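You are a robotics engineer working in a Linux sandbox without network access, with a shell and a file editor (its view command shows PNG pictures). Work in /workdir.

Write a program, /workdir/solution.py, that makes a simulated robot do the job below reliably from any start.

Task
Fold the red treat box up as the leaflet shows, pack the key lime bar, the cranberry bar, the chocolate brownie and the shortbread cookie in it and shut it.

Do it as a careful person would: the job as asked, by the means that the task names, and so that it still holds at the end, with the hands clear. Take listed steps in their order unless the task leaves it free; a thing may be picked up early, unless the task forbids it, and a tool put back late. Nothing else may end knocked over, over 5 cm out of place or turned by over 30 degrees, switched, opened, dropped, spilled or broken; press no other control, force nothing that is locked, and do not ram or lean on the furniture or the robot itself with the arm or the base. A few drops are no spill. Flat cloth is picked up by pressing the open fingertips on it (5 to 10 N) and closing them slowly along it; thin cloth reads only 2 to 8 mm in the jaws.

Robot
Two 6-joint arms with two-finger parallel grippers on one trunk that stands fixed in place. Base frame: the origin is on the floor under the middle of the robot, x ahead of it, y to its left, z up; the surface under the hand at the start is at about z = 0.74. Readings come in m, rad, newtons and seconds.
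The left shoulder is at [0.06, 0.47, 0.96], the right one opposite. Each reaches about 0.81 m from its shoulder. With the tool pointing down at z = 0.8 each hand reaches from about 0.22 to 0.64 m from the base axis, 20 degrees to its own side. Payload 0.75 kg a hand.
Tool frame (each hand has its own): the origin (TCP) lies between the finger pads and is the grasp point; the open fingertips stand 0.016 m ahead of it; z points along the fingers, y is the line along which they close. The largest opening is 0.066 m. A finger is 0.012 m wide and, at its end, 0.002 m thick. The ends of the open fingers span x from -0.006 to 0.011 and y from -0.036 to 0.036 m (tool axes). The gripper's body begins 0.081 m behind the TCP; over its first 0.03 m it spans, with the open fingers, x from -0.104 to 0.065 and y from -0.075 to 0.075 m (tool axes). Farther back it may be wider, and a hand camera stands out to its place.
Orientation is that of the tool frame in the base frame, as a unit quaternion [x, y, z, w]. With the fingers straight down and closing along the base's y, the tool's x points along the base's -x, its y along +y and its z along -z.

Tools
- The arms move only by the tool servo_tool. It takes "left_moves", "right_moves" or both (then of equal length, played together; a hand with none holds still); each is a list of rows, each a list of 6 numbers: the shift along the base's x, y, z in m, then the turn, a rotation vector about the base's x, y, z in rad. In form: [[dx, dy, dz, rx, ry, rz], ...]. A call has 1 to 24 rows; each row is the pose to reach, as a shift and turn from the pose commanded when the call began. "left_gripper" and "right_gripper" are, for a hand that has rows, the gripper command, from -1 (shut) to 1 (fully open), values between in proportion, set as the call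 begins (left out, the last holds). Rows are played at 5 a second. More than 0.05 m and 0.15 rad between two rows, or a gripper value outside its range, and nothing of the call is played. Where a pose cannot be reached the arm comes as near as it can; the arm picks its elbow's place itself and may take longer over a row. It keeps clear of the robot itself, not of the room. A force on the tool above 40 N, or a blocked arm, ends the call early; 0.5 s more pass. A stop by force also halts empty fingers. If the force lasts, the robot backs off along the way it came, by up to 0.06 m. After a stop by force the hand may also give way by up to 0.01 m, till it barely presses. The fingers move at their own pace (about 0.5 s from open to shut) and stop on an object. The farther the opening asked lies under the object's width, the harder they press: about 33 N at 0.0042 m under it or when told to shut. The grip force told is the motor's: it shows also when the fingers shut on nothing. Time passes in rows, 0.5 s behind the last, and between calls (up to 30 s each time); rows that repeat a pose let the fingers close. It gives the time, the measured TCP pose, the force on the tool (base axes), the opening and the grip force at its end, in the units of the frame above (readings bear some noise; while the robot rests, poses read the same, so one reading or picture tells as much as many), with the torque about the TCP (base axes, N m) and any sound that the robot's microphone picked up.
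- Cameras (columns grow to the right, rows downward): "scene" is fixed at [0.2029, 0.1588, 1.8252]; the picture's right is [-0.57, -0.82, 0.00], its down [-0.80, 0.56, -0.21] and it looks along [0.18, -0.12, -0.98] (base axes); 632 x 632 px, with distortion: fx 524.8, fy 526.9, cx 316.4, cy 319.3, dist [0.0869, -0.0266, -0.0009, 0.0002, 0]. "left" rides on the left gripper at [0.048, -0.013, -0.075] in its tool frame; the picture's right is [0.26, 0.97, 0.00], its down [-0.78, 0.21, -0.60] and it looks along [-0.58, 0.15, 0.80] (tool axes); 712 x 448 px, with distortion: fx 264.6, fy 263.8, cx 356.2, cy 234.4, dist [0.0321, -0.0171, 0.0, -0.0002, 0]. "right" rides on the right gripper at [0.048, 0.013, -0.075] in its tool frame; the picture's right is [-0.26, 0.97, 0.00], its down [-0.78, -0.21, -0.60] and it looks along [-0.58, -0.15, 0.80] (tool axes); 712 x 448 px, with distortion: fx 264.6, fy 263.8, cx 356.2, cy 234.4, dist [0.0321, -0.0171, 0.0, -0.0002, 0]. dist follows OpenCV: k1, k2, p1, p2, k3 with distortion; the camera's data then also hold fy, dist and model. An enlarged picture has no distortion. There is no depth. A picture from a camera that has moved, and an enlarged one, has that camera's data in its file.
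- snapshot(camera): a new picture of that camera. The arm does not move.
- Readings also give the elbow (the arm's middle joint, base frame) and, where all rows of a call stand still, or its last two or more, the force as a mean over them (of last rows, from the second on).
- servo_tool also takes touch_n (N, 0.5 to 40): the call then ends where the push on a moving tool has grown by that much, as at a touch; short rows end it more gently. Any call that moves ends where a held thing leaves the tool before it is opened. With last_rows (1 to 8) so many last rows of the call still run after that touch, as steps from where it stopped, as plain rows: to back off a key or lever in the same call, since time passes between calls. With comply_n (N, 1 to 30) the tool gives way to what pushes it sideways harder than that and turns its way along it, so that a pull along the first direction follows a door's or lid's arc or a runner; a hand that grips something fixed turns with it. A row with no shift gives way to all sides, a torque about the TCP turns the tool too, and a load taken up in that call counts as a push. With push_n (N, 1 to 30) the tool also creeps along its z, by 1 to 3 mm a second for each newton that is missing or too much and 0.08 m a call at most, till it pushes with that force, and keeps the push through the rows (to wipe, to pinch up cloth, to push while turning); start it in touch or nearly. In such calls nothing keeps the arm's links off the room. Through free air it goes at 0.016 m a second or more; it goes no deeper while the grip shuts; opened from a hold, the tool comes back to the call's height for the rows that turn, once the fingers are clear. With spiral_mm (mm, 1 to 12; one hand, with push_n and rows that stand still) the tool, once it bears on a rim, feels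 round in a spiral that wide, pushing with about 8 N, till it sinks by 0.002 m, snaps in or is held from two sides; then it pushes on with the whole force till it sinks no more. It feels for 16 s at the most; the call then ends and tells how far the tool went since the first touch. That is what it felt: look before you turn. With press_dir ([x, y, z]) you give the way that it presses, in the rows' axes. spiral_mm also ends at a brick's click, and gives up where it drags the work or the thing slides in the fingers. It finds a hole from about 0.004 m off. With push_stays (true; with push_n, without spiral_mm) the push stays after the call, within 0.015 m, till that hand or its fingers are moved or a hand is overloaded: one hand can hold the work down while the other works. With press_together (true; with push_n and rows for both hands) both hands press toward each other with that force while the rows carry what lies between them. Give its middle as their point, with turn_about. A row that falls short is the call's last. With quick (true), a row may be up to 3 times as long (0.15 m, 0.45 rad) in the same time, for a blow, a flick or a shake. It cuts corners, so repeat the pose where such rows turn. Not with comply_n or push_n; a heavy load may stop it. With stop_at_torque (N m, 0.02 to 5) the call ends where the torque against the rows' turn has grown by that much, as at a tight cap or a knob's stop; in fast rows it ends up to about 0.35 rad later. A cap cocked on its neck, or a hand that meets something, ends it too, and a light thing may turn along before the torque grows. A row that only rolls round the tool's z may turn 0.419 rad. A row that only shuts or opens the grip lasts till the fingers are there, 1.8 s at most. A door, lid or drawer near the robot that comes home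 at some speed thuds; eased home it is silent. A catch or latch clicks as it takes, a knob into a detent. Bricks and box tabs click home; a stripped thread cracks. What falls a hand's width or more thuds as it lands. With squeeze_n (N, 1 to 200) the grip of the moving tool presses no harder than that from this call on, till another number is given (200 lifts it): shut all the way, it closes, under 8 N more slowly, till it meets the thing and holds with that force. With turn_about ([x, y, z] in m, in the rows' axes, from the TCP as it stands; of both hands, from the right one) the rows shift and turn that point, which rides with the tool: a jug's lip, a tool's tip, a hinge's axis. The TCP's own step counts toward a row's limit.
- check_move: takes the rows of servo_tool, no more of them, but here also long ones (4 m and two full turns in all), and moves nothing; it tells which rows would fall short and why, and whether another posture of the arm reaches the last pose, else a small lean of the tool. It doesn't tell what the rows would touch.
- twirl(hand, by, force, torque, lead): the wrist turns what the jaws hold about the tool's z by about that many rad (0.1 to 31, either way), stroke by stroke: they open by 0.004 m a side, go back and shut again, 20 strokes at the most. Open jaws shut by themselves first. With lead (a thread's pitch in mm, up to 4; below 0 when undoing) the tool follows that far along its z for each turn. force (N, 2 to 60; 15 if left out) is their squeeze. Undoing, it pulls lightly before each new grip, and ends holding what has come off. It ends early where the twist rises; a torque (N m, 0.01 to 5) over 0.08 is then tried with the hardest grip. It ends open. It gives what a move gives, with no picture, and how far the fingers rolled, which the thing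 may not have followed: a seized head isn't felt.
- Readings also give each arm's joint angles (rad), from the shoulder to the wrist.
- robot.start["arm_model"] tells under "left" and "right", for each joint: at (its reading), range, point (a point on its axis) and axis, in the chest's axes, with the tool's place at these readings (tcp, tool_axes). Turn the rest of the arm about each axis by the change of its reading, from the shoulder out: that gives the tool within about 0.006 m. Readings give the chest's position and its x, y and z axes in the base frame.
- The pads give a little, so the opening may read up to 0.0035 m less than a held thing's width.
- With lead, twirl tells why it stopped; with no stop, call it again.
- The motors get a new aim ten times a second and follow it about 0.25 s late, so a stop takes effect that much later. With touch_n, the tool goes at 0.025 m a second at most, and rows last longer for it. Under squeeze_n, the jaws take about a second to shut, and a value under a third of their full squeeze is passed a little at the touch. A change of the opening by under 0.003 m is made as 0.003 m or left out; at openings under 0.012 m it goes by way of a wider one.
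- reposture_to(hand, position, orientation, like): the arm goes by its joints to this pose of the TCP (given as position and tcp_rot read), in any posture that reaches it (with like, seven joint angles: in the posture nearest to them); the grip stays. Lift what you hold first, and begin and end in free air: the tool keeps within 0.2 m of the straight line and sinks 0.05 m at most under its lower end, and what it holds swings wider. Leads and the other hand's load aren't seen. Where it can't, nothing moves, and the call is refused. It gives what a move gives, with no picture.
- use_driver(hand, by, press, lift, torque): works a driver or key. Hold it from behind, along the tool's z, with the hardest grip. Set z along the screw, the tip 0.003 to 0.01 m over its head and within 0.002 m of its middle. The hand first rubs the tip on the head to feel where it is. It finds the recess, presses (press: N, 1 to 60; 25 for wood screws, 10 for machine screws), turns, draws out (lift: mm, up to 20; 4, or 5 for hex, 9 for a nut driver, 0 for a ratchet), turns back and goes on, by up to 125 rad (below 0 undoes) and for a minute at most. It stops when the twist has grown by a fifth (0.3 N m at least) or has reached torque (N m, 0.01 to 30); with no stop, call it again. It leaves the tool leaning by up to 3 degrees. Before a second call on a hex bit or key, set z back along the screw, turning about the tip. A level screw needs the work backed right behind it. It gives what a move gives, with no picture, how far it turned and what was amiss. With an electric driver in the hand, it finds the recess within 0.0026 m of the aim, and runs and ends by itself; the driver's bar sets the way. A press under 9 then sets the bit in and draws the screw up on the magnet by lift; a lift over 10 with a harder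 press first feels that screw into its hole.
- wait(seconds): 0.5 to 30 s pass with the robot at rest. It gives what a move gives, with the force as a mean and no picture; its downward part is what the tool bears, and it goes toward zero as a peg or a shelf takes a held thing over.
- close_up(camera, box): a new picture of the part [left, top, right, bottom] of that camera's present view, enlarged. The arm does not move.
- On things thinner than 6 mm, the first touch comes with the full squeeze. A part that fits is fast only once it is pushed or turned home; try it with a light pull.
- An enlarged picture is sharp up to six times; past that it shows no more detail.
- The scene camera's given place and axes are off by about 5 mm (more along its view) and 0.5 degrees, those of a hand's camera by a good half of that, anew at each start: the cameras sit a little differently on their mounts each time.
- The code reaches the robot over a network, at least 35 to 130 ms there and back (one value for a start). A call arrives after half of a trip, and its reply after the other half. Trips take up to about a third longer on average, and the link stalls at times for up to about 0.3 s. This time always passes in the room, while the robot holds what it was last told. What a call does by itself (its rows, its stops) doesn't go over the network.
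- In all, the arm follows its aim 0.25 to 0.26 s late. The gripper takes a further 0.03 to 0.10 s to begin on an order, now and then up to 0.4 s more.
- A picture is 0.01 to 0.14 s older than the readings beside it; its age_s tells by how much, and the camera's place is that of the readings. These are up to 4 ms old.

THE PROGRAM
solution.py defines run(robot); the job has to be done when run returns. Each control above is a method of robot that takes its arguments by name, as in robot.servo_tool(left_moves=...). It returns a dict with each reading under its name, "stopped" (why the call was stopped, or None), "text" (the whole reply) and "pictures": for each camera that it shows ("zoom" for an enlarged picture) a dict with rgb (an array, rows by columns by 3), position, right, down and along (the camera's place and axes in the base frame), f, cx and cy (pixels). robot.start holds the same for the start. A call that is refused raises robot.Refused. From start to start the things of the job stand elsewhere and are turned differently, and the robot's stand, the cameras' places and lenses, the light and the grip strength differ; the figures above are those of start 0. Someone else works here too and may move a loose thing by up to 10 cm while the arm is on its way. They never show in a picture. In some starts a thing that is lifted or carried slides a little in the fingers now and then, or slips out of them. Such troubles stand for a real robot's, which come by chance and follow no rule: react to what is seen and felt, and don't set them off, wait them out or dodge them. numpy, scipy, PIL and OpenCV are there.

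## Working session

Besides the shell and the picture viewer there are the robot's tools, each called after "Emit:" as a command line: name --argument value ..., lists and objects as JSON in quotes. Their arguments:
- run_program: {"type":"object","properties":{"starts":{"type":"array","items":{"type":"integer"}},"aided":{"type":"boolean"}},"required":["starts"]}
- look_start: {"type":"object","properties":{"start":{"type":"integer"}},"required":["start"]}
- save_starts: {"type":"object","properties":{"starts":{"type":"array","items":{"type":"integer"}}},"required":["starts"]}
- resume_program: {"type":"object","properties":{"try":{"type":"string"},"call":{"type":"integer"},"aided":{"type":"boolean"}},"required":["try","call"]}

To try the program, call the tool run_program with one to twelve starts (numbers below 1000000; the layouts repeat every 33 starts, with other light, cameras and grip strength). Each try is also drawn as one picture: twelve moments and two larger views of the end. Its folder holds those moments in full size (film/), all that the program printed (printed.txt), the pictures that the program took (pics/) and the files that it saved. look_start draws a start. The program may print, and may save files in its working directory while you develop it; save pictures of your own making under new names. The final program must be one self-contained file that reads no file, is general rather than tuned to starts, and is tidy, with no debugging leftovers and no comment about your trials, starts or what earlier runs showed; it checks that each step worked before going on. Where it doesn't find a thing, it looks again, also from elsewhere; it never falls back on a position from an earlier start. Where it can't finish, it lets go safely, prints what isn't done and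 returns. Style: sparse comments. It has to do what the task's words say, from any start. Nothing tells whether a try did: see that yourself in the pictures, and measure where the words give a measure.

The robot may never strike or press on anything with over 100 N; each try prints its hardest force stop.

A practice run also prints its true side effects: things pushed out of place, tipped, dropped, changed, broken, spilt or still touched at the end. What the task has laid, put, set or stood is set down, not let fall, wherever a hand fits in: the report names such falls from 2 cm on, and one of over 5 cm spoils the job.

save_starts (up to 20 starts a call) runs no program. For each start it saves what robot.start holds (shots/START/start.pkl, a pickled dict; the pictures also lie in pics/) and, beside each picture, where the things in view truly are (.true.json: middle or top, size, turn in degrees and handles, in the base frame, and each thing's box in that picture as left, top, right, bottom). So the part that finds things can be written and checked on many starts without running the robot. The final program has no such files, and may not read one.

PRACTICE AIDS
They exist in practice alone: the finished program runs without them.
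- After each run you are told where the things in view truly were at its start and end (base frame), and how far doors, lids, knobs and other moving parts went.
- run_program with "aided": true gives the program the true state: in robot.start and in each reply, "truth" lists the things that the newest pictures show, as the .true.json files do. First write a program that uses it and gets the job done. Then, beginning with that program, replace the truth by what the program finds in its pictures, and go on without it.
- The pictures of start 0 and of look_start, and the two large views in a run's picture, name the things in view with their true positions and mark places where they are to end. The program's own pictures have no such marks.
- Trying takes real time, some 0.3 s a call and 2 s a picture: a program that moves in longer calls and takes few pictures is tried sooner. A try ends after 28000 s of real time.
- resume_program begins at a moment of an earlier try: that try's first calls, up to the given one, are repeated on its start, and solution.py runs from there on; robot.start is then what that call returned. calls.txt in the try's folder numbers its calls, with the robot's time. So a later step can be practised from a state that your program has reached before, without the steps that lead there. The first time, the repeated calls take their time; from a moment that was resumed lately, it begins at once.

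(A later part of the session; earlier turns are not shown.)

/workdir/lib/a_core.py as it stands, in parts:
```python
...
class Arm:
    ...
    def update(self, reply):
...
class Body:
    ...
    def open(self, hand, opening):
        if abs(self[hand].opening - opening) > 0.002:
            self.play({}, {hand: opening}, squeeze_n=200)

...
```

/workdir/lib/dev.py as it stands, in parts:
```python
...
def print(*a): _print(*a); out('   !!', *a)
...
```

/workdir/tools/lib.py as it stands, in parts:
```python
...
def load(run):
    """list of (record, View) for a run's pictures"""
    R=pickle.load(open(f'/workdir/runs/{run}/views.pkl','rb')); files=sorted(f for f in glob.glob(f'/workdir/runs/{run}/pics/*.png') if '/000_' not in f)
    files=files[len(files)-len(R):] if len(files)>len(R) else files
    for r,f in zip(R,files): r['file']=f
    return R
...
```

```bash
cd /workdir && cat lib/b_see.py
```

```text
# ---------------------------------------------------------------- the box and its pictures

TABLE, CARD = 0.74, 0.003
SIDES = {1: "near", -1: "far"}


def panel_table():
    """Name: parent, outward direction and distance of the crease, and outline on the flat blank (mm)."""
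    def whole(half):
        return half + [(-x, y) for x, y in half[::-1]]

    panels = {
        "floor": (None, (0, 0), 0, whole([(86.5, -81.5), (86.5, 81.5)])),
        "front": ("floor", (0, -1), 81.5, whole([(86.5, -81.5), (86.5, -129.6)])),
        "top": ("front", (0, -1), 129.6, whole([(83.5, -129.6), (83.1, -136.4)])),
        "inner": ("top", (0, -1), 136.4, whole([(83.1, -136.4), (80.3, -181.3), (65.8, -181.3), (62.4, -184.4),
                                               (32.4, -184.4), (29.3, -181.3)])),
        "back": ("floor", (0, 1), 81.5, whole([(86.1, 81.5), (86.1, 129.5)])),
        "lid": ("back", (0, 1), 129.5, whole([(82.6, 129.5), (82.6, 282.7)])),
        "flap": ("lid", (0, 1), 282.7, whole([(76.6, 282.7), (64.8, 321.3)]))}
    for s, side in SIDES.items():
        for name, parent, way, crease, outline in (
                ("side", "floor", (s, 0), 86.5, [(86.5, -78.1), (133.7, -78.1), (133.7, 78.1), (86.5, 78.1)]),
                ("front ear", side + " side", (0, -1), 78.1,
                 [(89.5, -78.1), (131.7, -78.1), (131.7, -117.5), (121.6, -137.1), (89.5, -137.1)]),
                ("back ear", side + " side", (0, 1), 78.1,
                 [(89.5, 78.1), (131.9, 78.1), (131.9, 112.3), (121.7, 132.7), (89.5, 132.7)]),
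                ("wing", "lid", (s, 0), 81.9, [(82.6, 135.6), (89.5, 137.3), (97, 142), (105.6, 151.3), (113.5, 163.3),
                                               (121.3, 179), (121.3, 259), (82.6, 275.3)])):
            panels[f"{side} {name}"] = (parent, way, crease, [(s * x, y) for x, y in outline])
    return {name: (parent, np.array([*way, 0.0]), crease / 1000, np.array(outline) / 1000)
            for name, (parent, way, crease, outline) in panels.items()}


PANELS = panel_table()
NAMES = list(PANELS)


def label_map():
    labels = np.full((2400, 1200), -1, np.int16)
    for i, (_, _, _, outline) in enumerate(PANELS.values()):
        cv2.fillPoly(labels, [np.round((outline + [0.15, 0.25]) * 4000).astype(np.int32)], i)
    return labels


def edge_samples():
    """Points on the panels' edges, the edges' directions, and the panels' numbers."""
    rows = []
    for i, (_, _, _, outline) in enumerate(PANELS.values()):
        for a, b in zip(outline, np.roll(outline, 1, 0)):
            length = np.linalg.norm(b - a)
            for part in np.arange(0.003, length - 0.0025, 0.004) / length:
                rows += [[*(a + (b - a) * part), z, *unit(b - a), 0, i] for z in (0, CARD)]
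    rows = np.array(rows)
    return rows[:, :3], rows[:, 3:6], rows[:, 6].astype(int)


LABELS = label_map()
EDGE_POINTS, EDGE_WAYS, EDGE_PANELS = edge_samples()


class Box:
    """Place of the floor's middle, its axes (x to the near side, y to the lid) and the creases' angles."""

    def __init__(self, p, R, angles=None):
        self.p, self.R, self.angles = np.array(p, float), R, dict.fromkeys(NAMES, 0.0) | (angles or {})

    @property
    def yaw(self):
        return np.arctan2(self.R[1, 0], self.R[0, 0]) % (2 * np.pi)

    def at(self, x, y, z=0):
        return self.p + self.R @ [x, y, z] / 1000

    def way(self, x, y, z=0):
        return self.R @ np.array([x, y, z], float)

    def local(self, p):
        return (p - self.p) @ self.R * 1000

    def folded(self, angles):
        return Box(self.p, self.R, self.angles | angles)

    def frames(self):
        """For each panel: its turn and shift from the flat blank, and its crease's axis and a point on it."""
        frames = {"floor": (self.R, self.p, None, None)}
        for name, (parent, way, crease, _) in list(PANELS.items())[1:]:
            R, t = frames[parent][:2]
            axis, pivot = cross(way, UP), way * crease + UP * CARD / 2
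            turn = rot(axis * np.radians(self.angles[name]))
            frames[name] = (R @ turn, t + R @ (pivot - turn @ pivot), R @ axis, t + R @ pivot)
        return frames

    def slabs(self):
        """For each panel, the corners of its two faces."""
        return [np.vstack([np.c_[outline, np.full(len(outline), z)] for z in (0, CARD)]) @ R.T + t
                for (R, t, _, _), (_, _, _, outline) in zip(self.frames().values(), PANELS.values())]

    def cloud(self):
        """Points all over the card."""
        labels = LABELS[::20, ::20]
        return np.vstack([(np.argwhere(labels == i)[:, ::-1] * 0.005 - [0.15, 0.25]) @ R[:, :2].T + t
                          for i, (R, t, _, _) in enumerate(self.frames().values())])

    def hits(self, origin, rays):
        """For each ray, the number of the first panel that it meets (or -1), and how many ray lengths away."""
        first, reach = np.full(len(rays), -1), np.full(len(rays), np.inf)
        for i, (R, t, _, _) in enumerate(self.frames().values()):
            start, ways = (origin - t) @ R, rays @ R
            for z in (0, CARD / 2, CARD):
                s = (z - start[2]) / (ways[:, 2] + 1e-12)
                cell = np.clip(np.round((start[:2] + s[:, None] * ways[:, :2] + [0.15, 0.25]) * 4000), 0, [1199, 2399])
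                met = (LABELS[cell[:, 1].astype(int), cell[:, 0].astype(int)] == i) & (s > 0) & (s < reach)
                first[met], reach[met] = i, s[met]
        return first, reach


def redness(rgb):
    """About 0.75 on the red card, and about 0.1 on wood and on all that is grey."""
    logs = np.log(rgb + 6.0)
    return logs[..., 0] - 1.5 * logs[..., 1] + 0.5 * logs[..., 2]


def backdrop(rgb):
    """Where the colour is too warm or too bright to be the robot's."""
    return (np.log((rgb[..., 0] + 6) / (rgb[..., 2] + 6)) > 0.25) | (rgb.mean(-1) > 90)


def card_votes(rgb):
    """1 on the card, -1 beside it, and 0 where the robot may hide it."""
    return np.where(redness(rgb) > 0.42, 1, -1.0 * backdrop(rgb)).astype(np.float32)


def painted(shape, hulls):
    """A picture that is 1 within the convex hull of each set of pixels."""
    mask = np.zeros(shape, np.uint8)
    for pixels in hulls:
        cv2.fillConvexPoly(mask, cv2.convexHull(np.round(pixels * 16).astype(np.int32)), 1, shift=4)
    return mask.astype(np.float32)


class View:
    """A picture and its camera."""

    def __init__(self, picture):
        self.picture = picture
        self.R = orthonormal(np.column_stack([picture[k] for k in ("right", "down", "along")]))
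        self.p = np.array(picture["position"], float)
        self.rgb = cv2.GaussianBlur(picture["rgb"].astype(np.float32), (0, 0), 0.8)
        self.votes = card_votes(self.rgb)

    def project(self, points):
        """Pixels of points; far outside the picture for those behind the camera."""
        local, lens = (np.asarray(points) - self.p) @ self.R, self.picture
        x, y = np.moveaxis(local[..., :2] / np.maximum(local[..., 2:], 1e-4), -1, 0)
        k1, k2, p1, p2 = lens.get("dist", [0] * 4)[:4]
        r2 = np.minimum(x * x + y * y, 2.8 if lens["f"] < 400 else 1.2)
        gain = 1 + k1 * r2 + k2 * r2 * r2
        x, y = x * gain + 2 * p1 * x * y + p2 * (r2 + 2 * x * x), y * gain + p1 * (r2 + 2 * y * y) + 2 * p2 * x * y
        pixels = np.stack([lens["f"] * x + lens["cx"], lens.get("fy", lens["f"]) * y + lens["cy"]], -1)
        return np.where(local[..., 2:] > 0.01, np.clip(pixels, -9999, 9999), -9999)

    def shows(self, pixels, margin=3):
        return np.all((pixels > margin) & (pixels < np.array(self.rgb.shape[1::-1]) - margin - 1), -1)

    def colours(self, pixels):
        return cv2.remap(self.rgb, *np.moveaxis(pixels.astype(np.float32), -1, 0), cv2.INTER_LINEAR)

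    def silhouette(self, box):
        hulls = [self.project(corners) for corners in box.slabs()]
        return painted(self.votes.shape, [pixels for pixels in hulls if abs(pixels).max() < 2000])

    @cached_property
    def seams(self):
        """Thin lines across the red, as the card's cut edges make them."""
        red = np.clip(redness(cv2.GaussianBlur(self.picture["rgb"].astype(np.float32), (0, 0), 0.6)), 0.1, 0.8)
        return np.clip(cv2.morphologyEx(red, cv2.MORPH_BLACKHAT, np.ones((5, 5))) - 0.05, 0, 0.15).astype(np.float32)

    def seam(self, box, name):
        """How clearly the picture shows the upper cut edges of this panel."""
        R, t = box.frames()[name][:2]
        points = (EDGE_POINTS[EDGE_PANELS == NAMES.index(name)][::2] + UP * CARD / 2) @ R.T + t
        points = points[(points[:, 2] > TABLE + 0.03) & (abs(box.local(points)[:, 0]) < 80)]
        seams = cv2.remap(self.seams, self.project([self.p, *points])[None].astype(np.float32), None, cv2.INTER_LINEAR)
        return seams.sum()

    def outline_misfit(self, box, reach):
        """Points of the box's silhouette with their outward normals, panels, pixels a metre,
        and how many pixels farther out the picture shows the edge (nan where it shows none)."""
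        frames = list(box.frames().values())
        R, t = (np.array([f[k] for f in frames])[EDGE_PANELS] for k in (0, 1))
        points, ways = np.einsum("nij,nj->ni", R, EDGE_POINTS) + t, np.einsum("nij,nj->ni", R, EDGE_WAYS)
        keep = self.shows(self.project(points))
        points, ways, panels = points[keep], ways[keep], EDGE_PANELS[keep]
        rays = points - self.p
        normals = np.cross(rays, ways)
        normals /= np.linalg.norm(normals, axis=1)[:, None] + 1e-12
        wide = np.maximum(np.linalg.norm(rays, axis=1)[:, None] * 4 / self.picture["f"], 0.004)
        free = box.hits(self.p, np.vstack([rays + normals * by for by in (0.0005, wide, -0.0005, -wide)]))[0] < 0
        free = free.reshape(2, 2, -1).all(1)
        keep = free[0] != free[1]
        points, ways, panels, normals = (a[keep] for a in (points, ways, panels, normals * (free[0] * 2 - 1)[:, None]))
        if not len(points):
            return points, normals, panels, np.zeros(0), np.zeros(0)
        pixels = self.project(points)
        across = (self.project(points + ways * 1e-4) - pixels)[:, ::-1] * [-1, 1]
        across /= np.linalg.norm(across, axis=1)[:, None] + 1e-12
        gains = ((self.project(points + normals * 1e-4) - pixels) * across).sum(1) * 1e4
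        across, gains = across * np.sign(gains)[:, None], abs(gains)
        steps = np.arange(-reach - 3, reach + 3.1, 0.5)
        line = pixels[:, None] + steps[:, None] * across[:, None]
        colours = self.colours(line)
        red, signal = redness(colours), colours[..., 0] - 1.35 * colours[..., 1]
        valid = (red[:, :-12] > 0.45) & (red[:, 12:] < 0.4) & (backdrop(colours) & self.shows(line))[:, 12:]
        score = np.where(valid, signal[:, 4:-8] - signal[:, 8:-4], 0) * np.exp(-0.5 * (steps[6:-6] / reach) ** 2)
        best, rows = score.argmax(1), np.arange(len(points))
        near = best[:, None] + 6 + np.arange(-4, 5)
        slopes = np.maximum(signal[rows[:, None], near - 1] - signal[rows[:, None], near + 1], 0) ** 2 + 1e-9
        misfit = (slopes * steps[near]).sum(1) / slopes.sum(1)
        return points, normals, panels, gains, np.where(score[rows, best] > 4, misfit, np.nan)


def robust_step(J, misfit, prior, behind, scale):
    """Least squares that heeds outliers less and less; gives the step, its information and the inliers."""
    step = np.zeros(len(prior))
    for width in scale * np.array([3, 2, 1.4, 1, 1, 1]):
        weights = 1 / (1 + ((misfit - J @ step) / width) ** 2) ** 2 / scale ** 2
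        information = J.T @ (J * weights[:, None]) + np.diag(prior ** -2.0)
        step = np.linalg.solve(information, J.T @ (weights * misfit) + behind / prior ** 2)
    return step, information, abs(misfit - J @ step) < 1.5 * scale


def fit_view(view, box, reaches=(36, 28, 20, 12, 6, 4, 3, 3)):
    """Moves the view's camera till the box's outline fits. Gives the fit's information and its inliers."""
    information, inliers = np.zeros((6, 6)), np.zeros(0)
    for reach in reaches:
        points, normals, _, gains, misfit = view.outline_misfit(box, reach)
        found = np.isfinite(misfit)
        J = -np.hstack([normals, np.cross(points - view.p, normals)])[found] * gains[found, None]
        step, information, inliers = robust_step(J, misfit[found], np.repeat([0.004, 0.03], 3), 0, max(0.6, reach / 5))
        view.p, view.R = view.p + step[:3], rot(step[3:]) @ view.R
    return information, int(inliers.sum())


def top_view(view, z, xs, ys):
    """The picture as seen from straight above on the plane z, and where that is within the picture."""
    pixels = view.project(np.stack(np.broadcast_arrays(xs[:, None], ys[None, :], z), -1))
    return view.colours(pixels), view.shows(pixels)


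def find_box(views, box, turns):
    """The box shifted over the table, and turned by one of these angles, so that it best covers the red in the views.
    Also gives the share of it that was seen."""
    cell, span = 0.005, 100
    xs, ys = np.arange(-0.3, 1.2, cell), np.arange(-0.8, 0.9, cell)
    votes = [card_votes(colours) * seen for colours, seen in (top_view(view, TABLE + CARD, xs, ys) for view in views)]
    best = (-np.inf, None)
    for turn in np.radians(turns):
        probe, scores, area = Box(box.p, rot(UP * turn) @ box.R, box.angles), 0, 0
        for view, vote in zip(views, votes):
            shadows = [view.p + (corners - view.p) * (view.p[2] - TABLE - CARD) / (view.p[2] - corners[:, 2:])
                       for corners in probe.slabs()]
            shape = painted((2 * span + 1,) * 2, [(shadow - box.p)[:, 1::-1] / cell + span for shadow in shadows])
            rim = cv2.dilate(shape, np.ones((7, 7))) - shape
            scores += cv2.matchTemplate(vote, shape, cv2.TM_CCORR) - cv2.matchTemplate(np.maximum(vote, 0), rim, cv2.TM_CCORR)
            area += shape.sum()
        i, j = np.unravel_index(scores.argmax(), scores.shape)
        if scores[i, j] / area > best[0]:
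            best = (scores[i, j] / area, Box([xs[i + span], ys[j + span], TABLE], probe.R, box.angles))
    return best[1], best[0]


def mismatch(views, box):
    """The share of the box's silhouette in which the views show something else."""
    masks = [view.silhouette(box) > 0 for view in views]
    return sum((view.votes[mask] < 0).sum() for view, mask in zip(views, masks)) / (1 + sum(map(np.sum, masks)))


def gauge(views, box, name, low, high):
    """The angle of this crease that fits the views best; the present one where they cannot tell."""
    def fit(angle):
        trial = box.folded({name: angle})
        return sum((view.silhouette(trial) * view.votes).sum() for view in views) - abs(angle - box.angles[name]) * 0.6

    return max(range(low, high + 1, 3), key=fit)


def gauge_ear(views, box, name):
    """The angle at which the views best show a folded ear's cut edges, and how clearly they do."""
    side = PANELS[name][0]
    clarity, angle = max((sum(view.seam(box.folded({name: angle, side: box.angles[side] - lean}), name) for view in views), angle)
                         for angle in range(56, 130, 2) for lean in (0, 2, 4, 6))
    return angle, clarity


def fit_box(views, box, creases=(), shift=0.01, turn=0.08, bend=15, reaches=(16, 10, 6, 4, 3, 3)):
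    """The box moved on the table, and with these creases bent, so that its outline fits the views.
    Also gives the spread of x, y, yaw and the angles, and the number of inliers."""
    prior, moved = np.array([shift, shift, turn] + [bend] * len(creases), float), np.zeros(3 + len(creases))
    for reach in reaches:
        frames, rows, misfits = box.frames(), [], []
        for view in views:
            points, normals, panels, gains, misfit = view.outline_misfit(box, reach)
            columns = [normals[:, 0], normals[:, 1], np.cross(points - box.p, normals)[:, 2]]
            for name in creases:
                axis, pivot = frames[name][2:]
                columns.append(np.cross(points - pivot, normals) @ axis * np.radians(carried(name)[panels]))
            found = np.isfinite(misfit)
            rows.append((np.array(columns) * gains).T[found])
            misfits.append(misfit[found])
        step, information, inliers = robust_step(np.vstack(rows), np.concatenate(misfits), prior, -moved,
                                                 max(1.0, reach / 4))
        moved += step
        box = Box(box.p + [*step[:2], 0], rot(UP * step[2]) @ box.R,
                  box.angles | {name: box.angles[name] + by for name, by in zip(creases, step[3:])})
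    return box, np.sqrt(np.diag(np.linalg.inv(information))), int(inliers.sum())


def carried(crease):
    """For each panel, 1 if it moves with this crease."""
    def hangs_on(name):
        return name is not None and (name == crease or hangs_on(PANELS[name][0]))

    return np.array([float(hangs_on(name)) for name in NAMES])
```

```bash
cd /workdir && cat tools/dry3.py tools/smoke.py tools/sub.py; cat mk; cat tools/log.sh
```

```text
# kinematic clearance check with faked vision: dry3.py START [stage ...]
import sys,pickle,os,json,glob,numpy as np
from scipy.spatial import cKDTree
from scipy.spatial.transform import Rotation as Rot
G={}; exec(compile(''.join(open(f'/workdir/lib/{n}.py').read() for n in ('a_core','b_see','b_treat','c_bench','d_fold','e_pack','f_job')),'solution.py','exec'),G); globals().update({k:v for k,v in G.items() if not k.startswith('__')})
S=int(sys.argv[1]); st=pickle.load(open(f'/workdir/shots/{S}/start.pkl','rb')); T={}
for fn in glob.glob(f'/workdir/shots/{S}/pics/000_*.true.json'):
    d=json.load(open(fn)); T.update({t['name']:t for t in (d['things'] if isinstance(d,dict) else d)})
src=open('/workdir/tools/dry2.py').read(); exec(src[src.index('def grid'):src.index('class Fake')])
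class Fake:
    Refused=RuntimeError; start=st; w={'left':0.066,'right':0.066}; t=0
    def reply(s):
        r=dict(st,clock=s.t,stopped=None,text='',heard='click click')
        for h,a in j.body.arms.items():
            p,R=a.chain(a.aim)[:2]; r[h+'_position']=list(p); r[h+'_tcp_rot']=list(Rot.from_matrix(R).as_quat()); r[h+'_joint angles']=list(np.insert(a.aim,2,0)); r[h+'_gripper_width']=s.w[h]
        return r
    def reposture_to(s,hand,like,**k): j.body[hand].aim=np.delete(like,2); s.t+=2.5; return s.reply()
    def servo_tool(s,**k): s.t+=0.6+0.2*max(len(v) for n,v in k.items() if 'moves' in n); return s.reply()
    def wait(s,seconds): s.t+=seconds; return s.reply()
f=Fake(); j=Job(f); t=T['red treat box']; j.box=Box([*t['centre'][:2],0.74],rot(UP*np.radians(t['yaw'])))
W={n:Treat(n,[*T[n]['centre'][:2],0.74],np.radians(T[n]['yaw'])) for n in TREATS}; SC=View(st['pictures']['scene']); CUR=[None]
Bench.view=lambda s,*a:SC; Bench.locate=lambda s:None; Bench.survey=lambda s:(s.rest('right','left'),s.chart(SC),[s.chart(View(st['pictures'][h])) for h in HANDS])
def stands(s,n,a,*k): s.box.angles[n]=a; return True
Job.ear_angle=lambda s,n:s.box.angles[n]
if os.environ.get('SHIFT'):
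    for h,a in j.body.arms.items(): a.shift=np.array(eval(os.environ['SHIFT']))*[1,INWARD[h],1]/1000
Bench.stands=stands; G['fit_view']=lambda *a:(None,0); cal=Bench.calibrate; Bench.calibrate=lambda s,h:cal(s,h) or True
def ft(v,n,*a,**k): CUR[0]=n; return Treat(n,W[n].p,W[n].yaw),0.9
G['find_treat']=ft; mt=Packing.move_treat
def move_treat(s,h,n,goal,way,angles,turn):
    print('   move',h,n[:3],W[n].p[:2].round(3),goal[:2].round(3),angles,round(np.degrees(turn))); mt(s,h,n,goal,way,angles,turn); W[n]=s.treats[n]
Packing.move_treat=move_treat
M={}; play0=Body.play
def note(k,v,info=''):
    if k not in M or v<M[k][0]: M[k]=(v,info)
def play(b,rows,grip=None,**o):
    for h,w in (grip or {}).items(): f.w[h]=W[CUR[0]].width if o.get('squeeze_n')==SQUEEZE else w+0.007 if 11<o.get('squeeze_n',0)<18 else w
    tag=sys._getframe(1); names=[]
    while tag and len(names)<4:
        if tag.f_code.co_name not in ('move','<module>','anchor','travel'): names.append(f'{tag.f_code.co_name}')
        tag=tag.f_back
    tag='<'.join(names[:2]); T=cKDTree(j.box.cloud()); C={h:cloud(h,f.w[h]) for h in HANDS}
    for i in range(0,max([len(r) for r in rows.values()]+[0]),2):
        V={}
        for h in HANDS:
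            a=b[h]; q=rows[h][min(i,len(rows[h])-1)][0] if h in rows else a.aim; p,R,_,pts=a.chain(q); p=p+a.shift; pts=pts+a.shift; body,fin=(c@R.T+p for c in C[h])
            fore=pts[2]+(pts[3]-pts[2])*np.linspace(0,1,16)[:,None]; V[h]=np.vstack([body,fin]),fore
            if h in rows:
                note('table',body[:,2].min()-0.74,tag); note('box',min(T.query(body)[0].min(),T.query(fore)[0].min()-0.035),tag); A=np.vstack([body,fin])
                if 'dry' in o: note('fingers',T.query(fin)[0].min(),tag)
                note('leaflet',(0.60+0.55*(A[:,2]-0.74)-A[:,0]).min(),tag); note('lim',np.minimum(q-a.range[:,0],a.range[:,1]-q).min()/1000*57.3,tag)
                note('shelf',0.56-A[:,1].max(),tag); low=A[A[:,2]<0.86]; note('platform',(low[:,0].min() if len(low) else 1)-0.2,tag)
                if 'dry' not in o: note('q4',abs(q[4])/1000*57.3,tag); prev=rows[h][min(i,len(rows[h])-1)-1][0] if 0<i else a.aim; note('-dq',-abs(q-prev).max()*57.3/1000,tag)
        (A,fa),(B,fb)=V['left'],V['right']; tb=cKDTree(B)
        note('hands',min(tb.query(A)[0].min(),tb.query(fa)[0].min()-0.035,cKDTree(A).query(fb)[0].min()-0.035),tag)
    if 'dry' not in o: return play0(b,rows,grip,**o)
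anchor0=Body.anchor
def anchor(b,h,q):
    a=b[h]; play(b,{h:[(a.aim+(q-a.aim)*t,np.zeros(3)) for t in np.linspace(0,1,20)[1:]]},dry=True); anchor0(b,h,q)
Body.anchor=anchor; Body.play=play
lim=dict(table=25,box=15,leaflet=-150,q4=15,lim=8,platform=20,hands=30,fingers=12,shelf=15); lim['-dq']=-17
for s in sys.argv[2:] or ('get_ready','fold_sides','fold_ears','fold_front','fold_lid','fold_back','pack','shut'):
    M.clear(); t0=f.t
    if s=='fold': j.box.angles|={n:90 for n in NAMES if n!='floor'}|dict(back=48,lid=0,flap=66); continue
    try: getattr(j,s)()
    except Trouble as e: print('TROUBLE',e)
    print(S,s,f'{f.t-t0:.0f}s',' '.join(f"{k}={v*1000:.0f}[{i}]" for k,(v,i) in M.items() if v*1000<lim[k]))
# runs solution.py against a fake robot that returns the start's pictures, to catch plain errors
import pickle,os,runpy,numpy as np,sys
os.chdir('/tmp'); G=runpy.run_path('/workdir/solution.py'); st=pickle.load(open('/workdir/shots/12/start.pkl','rb'))
class F:
    Refused=KeyError; start=st; n=0
    def __getattr__(s,name):
        def call(**k):
            s.n+=1
            if s.n>int(sys.argv[1]): raise SystemExit('enough')
            return dict(st,stopped=None,pictures=dict(st['pictures'],zoom=st['pictures']['scene']))
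        return call
G['run'](F())
def sub(f,a,b):
    f=f if '/' in f else [x for x in __import__('glob').glob('/workdir/lib/*.py') if x.split('/')[-1].startswith(f)][0]
    s=open(f).read(); assert s.count(a)==1,(f,a,s.count(a)); open(f,'w').write(s.replace(a,b))
def cut(f,a,b,new):
    """replace from the start of a up to (not including) b"""
    f=f if '/' in f else [x for x in __import__('glob').glob('/workdir/lib/*.py') if x.split('/')[-1].startswith(f)][0]
    s=open(f).read(); assert s.count(a)==1,(f,a,s.count(a)); i=s.index(a); k=s.index(b,i+1) if b else len(s); open(f,'w').write(s[:i]+new+s[k:])
#!/bin/bash
# ./mk            final build;  ./mk exp/X.py   build with dev hooks
F="lib/a_core.py lib/b_see.py lib/b_treat.py lib/c_bench.py lib/d_fold.py lib/e_pack.py lib/f_job.py"
if [ $# = 0 ]; then cat $F > solution.py; else cat $F lib/dev.py "$@" > solution.py; fi
python3 -m pyflakes solution.py 2>/dev/null | head; python3 -m py_compile solution.py
#!/bin/bash
# log.sh RUN [from-regex] : compact dev log
grep -v '^\[ck' /workdir/runs/$1/dev.txt | sed -n "/${2:-.}/,\$p" | grep -v 'see ... 0\.[0]\|^  File\|^    [a-z~]*[ ^~]*$' | cut -c1-${3:-150}
```

```bash
cd /workdir && grep -l "moved\|no longer" runs/05*/dev.txt; grep -h "moved\|no longer\|left the tool" runs/05*/dev.txt | cut -c1-120 | sort | uniq -c | sort -rn | head; ls runs | tail -30 | tr '\n' ' '; ls runs/055_start6; tools/log.sh 055_start3 . 150 | sed '/PRISE UP THE FAR/q'
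```

```text
      2    !! the left hand is held up: stopped (left hand): the held thing left the tool; the commanded pose is now the measure
      1    c320 t548  stopped in row 1 (left hand): the held thing left the tool; the commanded pose is now the measured one
      1    c318 t546  stopped in row 3 (left hand): the held thing left the tool; the commanded pose is now the measured one
      1    c289 t506  stopped (left hand): the held thing left the tool; the commanded pose is now the measured one
      1    c279 t504  stopped in row 2 (left hand): the held thing left the tool; the commanded pose is now the measured one
      1    c274 t485  stopped (left hand): the held thing left the tool; the commanded pose is now the measured one
      1    c271 t513  stopped in row 1 (left hand): the held thing left the tool; the commanded pose is now the measured one
      1    c269 t511  stopped in row 3 (left hand): the held thing left the tool; the commanded pose is now the measured one
038_start18 039_start18 040_start18 041_start18 042_start18 043_start18 044_start18 045_start18 046_start18 047_start18 048_start18 049_start0 049_start12 049_start13 049_start6 050_start12 051_start0 051_start12 051_start13 051_start6 052_start0 052_start12 052_start13 052_start6 053_start6 054_start0 055_start13 055_start15 055_start3 055_start6 calls.txt
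ck_130.pkl
ck_144.pkl
ck_164.pkl
ck_184.pkl
ck_208.pkl
ck_230.pkl
ck_263.pkl
ck_300.pkl
ck_350.pkl
ck_63.pkl
ck_75.pkl
ck_88.pkl
ck_fold_ears.pkl
ck_fold_front.pkl
ck_fold_sides.pkl
dev.txt
film
film.png
log.pkl
pics
printed.txt
solution.py
views.pkl
c6 t5 survey [0.5144 0.1652 0.74  ] 173.6
c30 t33 calibrate left True [1.  4.  1.5 3.  2.6 0.9 2.3 2.1 3.2 2. ] [-1.8 -0.6  0.5  3.4  0.4 -0.5] [10.  5. -5.]
c50 t55 calibrate right True [1.4 1.8 1.3 1.9 6.7 1.9 1.7 0.9 0.6 4.6] [ 0.3  0.  -0.4  1.1 -0.8  1.1] [12.  3. -0.]
  offset [-0.0029  0.0043 -0.001 ]
   c53 t56 box(-87,-76,-6.4) mm0.025 [0,0]  err(0,0,0.0)
    c55 see key 0.79 [0.341 0.377]  err[-2. -2.] 1
    c55 see cra 0.58 [0.602 0.517]  err[-9. -1.] 0
    c55 see cho 0.64 [0.398 0.47 ]  err[-3. -3.] 4
    c57 see cho 0.66 [0.4   0.471]  err[-1. -2.] -2
    c60 see sho 0.62 [ 0.402 -0.289]  err[ 6. -0.] 0
c61 t67 MOVE THE SHORTBREAD COOKIE ASIDE
    plan right sho [ 0.402 -0.289] -> [ 0.4  -0.34] ((30, 0, 0), -9)
    c63 see sho 0.60 [ 0.404 -0.289]  err[ 8. -0.] 0
    c65 see sho 0.47 [ 0.405 -0.289]  err[ 9. -0.] 0
    c67 grip w49.5 g3.8
c73 t86 SLIDE THE BOX INTO PLACE
   c86 t106 box(-11,-13,-0.2) mm0.020 [0,0]  err(1,1,-0.1)
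   c99 t123 box(-4,-5,-0.1) mm0.021 [0,0]  err(1,1,-0.2)
c99 t123 PRISE UP THE FAR SIDE
```

```bash
cd /workdir && cat > /tmp/mv.py <<'E'
import pickle,glob,numpy as np,sys
for run in sorted(glob.glob('/workdir/runs/05[1-5]_*')):
    try: V=pickle.load(open(run+'/views.pkl','rb'))
    except Exception: continue
    last={}; ev=[]
    for r in V:
        for k,t in r['truth'].items():
            if 'centre' not in t or ('red treat box ' in k): continue
            c=np.array(t['centre'])
            if k in last and np.linalg.norm(c-last[k][0])>0.015: ev.append(f"{k[:6]} c{last[k][1]}-{r['n']} {np.linalg.norm(c-last[k][0])*1000:.0f}")
            last[k]=(c,r['n'])
    print(run[-12:],ev)
E
python3 /tmp/mv.py
```

```text
s/051_start0 ['flashl c6-30 81', 'flashl c36-40 81', 'flashl c40-44 81', 'flashl c57-59 81', 'flashl c61-64 83', 'flashl c64-77 164', 'red tr c163-176 238']
/051_start12 ['flashl c2-5 81', 'flashl c30-32 81', 'flashl c50-54 81', 'flashl c62-65 83', 'flashl c65-68 164', 'key li c70-80 40', 'red tr c82-102 40', 'cranbe c82-102 39', 'flashl c82-102 81']
/051_start13 ['red tr c65-85 40', 'shortb c65-85 82', 'red tr c158-180 17', 'red tr c181-193 20', 'red tr c194-216 39', 'red tr c217-229 44', 'red tr c230-246 71', 'red tr c251-265 66', 'red tr c309-321 20', 'red tr c335-347 17', 'red tr c348-360 32', 'red tr c387-399 16']
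s/051_start6 ['flashl c58-60 81', 'red tr c68-88 19', 'shortb c68-88 42', 'red tr c184-197 243']
s/052_start0 ['flashl c6-30 81', 'flashl c36-40 81', 'flashl c40-44 81', 'flashl c57-59 81', 'flashl c61-64 83', 'red tr c64-77 16', 'flashl c64-77 164', 'red tr c206-227 34', 'red tr c228-240 37']
/052_start12 ['flashl c2-5 81', 'flashl c30-32 81', 'flashl c50-54 81', 'flashl c62-65 83', 'flashl c65-68 164', 'key li c70-80 39', 'red tr c82-102 46', 'cranbe c82-102 26', 'flashl c82-102 81']
/052_start13 ['red tr c66-86 34', 'shortb c66-86 73']
s/052_start6 ['flashl c57-59 81', 'red tr c67-87 27', 'shortb c67-87 44']
s/053_start6 []
s/054_start0 ['red tr c261-265 36', 'red tr c265-271 394']
/055_start13 ['red tr c66-86 33', 'shortb c66-86 74', 'red tr c259-271 24', 'red tr c309-345 16', 'red tr c346-358 21']
/055_start15 ['flashl c60-63 83', 'red tr c68-88 20', 'key li c68-88 38', 'red tr c258-295 50']
s/055_start3 ['flashl c55-60 81', 'red tr c65-85 101', 'shortb c65-85 52', 'red tr c243-280 62']
s/055_start6 ['flashl c57-59 81', 'red tr c67-87 27', 'shortb c67-87 43']
```

```bash
cd /workdir && cat > /tmp/d.py <<'E'
import glob,json,numpy as np
for S in range(20):
    T={}
    for fn in glob.glob(f'/workdir/shots/{S}/pics/000_*.true.json'):
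        d=json.load(open(fn)); T.update({t['name']:t for t in (d['things'] if isinstance(d,dict) else d)})
    o=[]
    for n in ('key lime bar','cranberry bar','chocolate brownie','shortbread cookie'):
        if n not in T: o.append('?'); continue
        c=np.array(T[n]['centre'][:2]); sh=np.array([0.06,0.47*np.sign(c[1]+0.03)]); v=c-sh
        o.append(f"{n[:3]}({c[0]:.2f},{c[1]:.2f}) r{np.linalg.norm(v):.2f} a{(T[n]['yaw']-np.degrees(np.arctan2(v[1],v[0]))+90)%180-90:.0f}")
    print(S,' '.join(o))
E
python3 /tmp/d.py
```

```text
0 key(0.42,0.36) r0.37 a-43 cra(0.52,0.39) r0.47 a-46 cho(0.65,0.37) r0.59 a30 sho(0.35,-0.41) r0.30 a32
1 key(0.76,0.31) r0.71 a77 cra(0.41,0.39) r0.36 a-36 cho(0.58,0.40) r0.53 a-79 sho(0.55,-0.32) r0.51 a-85
2 key(0.58,0.33) r0.54 a-58 cra(0.45,0.40) r0.40 a78 cho(0.68,0.38) r0.62 a-32 sho(0.56,-0.22) r0.55 a41
3 key(0.35,0.38) r0.30 a89 cra(0.61,0.51) r0.56 a10 cho(0.40,0.47) r0.34 a89 sho(0.40,-0.29) r0.38 a-37
4 key(0.50,0.33) r0.46 a62 cra(0.41,0.37) r0.36 a5 cho(0.60,0.36) r0.55 a78 sho(0.34,-0.37) r0.29 a42
5 key(0.38,0.33) r0.35 a-83 cra(0.67,0.22) r0.66 a-54 cho(0.64,0.38) r0.59 a-5 sho(0.52,-0.32) r0.48 a-51
6 key(0.36,0.38) r0.31 a-11 cra(0.62,0.35) r0.57 a-10 cho(0.53,0.34) r0.48 a41 sho(0.57,-0.24) r0.56 a82
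7 key(0.52,0.42) r0.46 a-44 cra(0.35,0.37) r0.31 a79 cho(0.54,0.51) r0.48 a59 sho(0.44,-0.26) r0.43 a-3
8 key(0.39,0.41) r0.33 a-31 cra(0.45,0.31) r0.42 a-41 cho(0.34,0.28) r0.33 a9 sho(0.38,-0.36) r0.34 a41
9 key(0.61,0.35) r0.57 a-33 cra(0.52,0.33) r0.48 a1 cho(0.40,0.41) r0.35 a-52 sho(0.47,-0.26) r0.46 a28
10 key(0.64,0.31) r0.61 a28 cra(0.48,0.35) r0.44 a7 cho(0.63,0.40) r0.57 a-54 sho(0.60,-0.37) r0.55 a72
11 key(0.71,0.39) r0.66 a-18 cra(0.49,0.36) r0.44 a41 cho(0.61,0.32) r0.57 a1 sho(0.48,-0.41) r0.43 a-62
12 key(0.41,0.33) r0.37 a-2 cra(0.51,0.32) r0.47 a-87 cho(0.60,0.34) r0.56 a-58 sho(0.58,-0.34) r0.54 a-53
13 key(0.42,0.39) r0.36 a-39 cra(0.66,0.36) r0.61 a58 cho(0.65,0.14) r0.67 a19 sho(0.40,-0.27) r0.40 a88
14 key(0.35,0.37) r0.31 a-60 cra(0.49,0.36) r0.45 a63 cho(0.58,0.31) r0.54 a-83 sho(0.49,-0.26) r0.48 a56
15 key(0.39,0.34) r0.36 a87 cra(0.31,0.42) r0.25 a67 cho(0.68,0.27) r0.65 a48 sho(0.47,-0.33) r0.44 a-6
16 key(0.35,0.35) r0.32 a-5 cra(0.52,0.35) r0.47 a-59 cho(0.46,0.43) r0.40 a-84 sho(0.60,-0.22) r0.59 a-10
17 key(0.35,0.37) r0.30 a33 cra(0.49,0.41) r0.43 a-54 cho(0.66,0.32) r0.62 a-85 sho(0.39,-0.34) r0.36 a47
18 key(0.43,0.47) r0.37 a36 cra(0.33,0.40) r0.27 a26 cho(0.59,0.35) r0.54 a-44 sho(0.48,-0.24) r0.48 a65
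19 key(0.48,0.43) r0.43 a35 cra(0.42,0.36) r0.38 a10 cho(0.53,0.35) r0.49 a-67 sho(0.40,-0.32) r0.37 a-71
```

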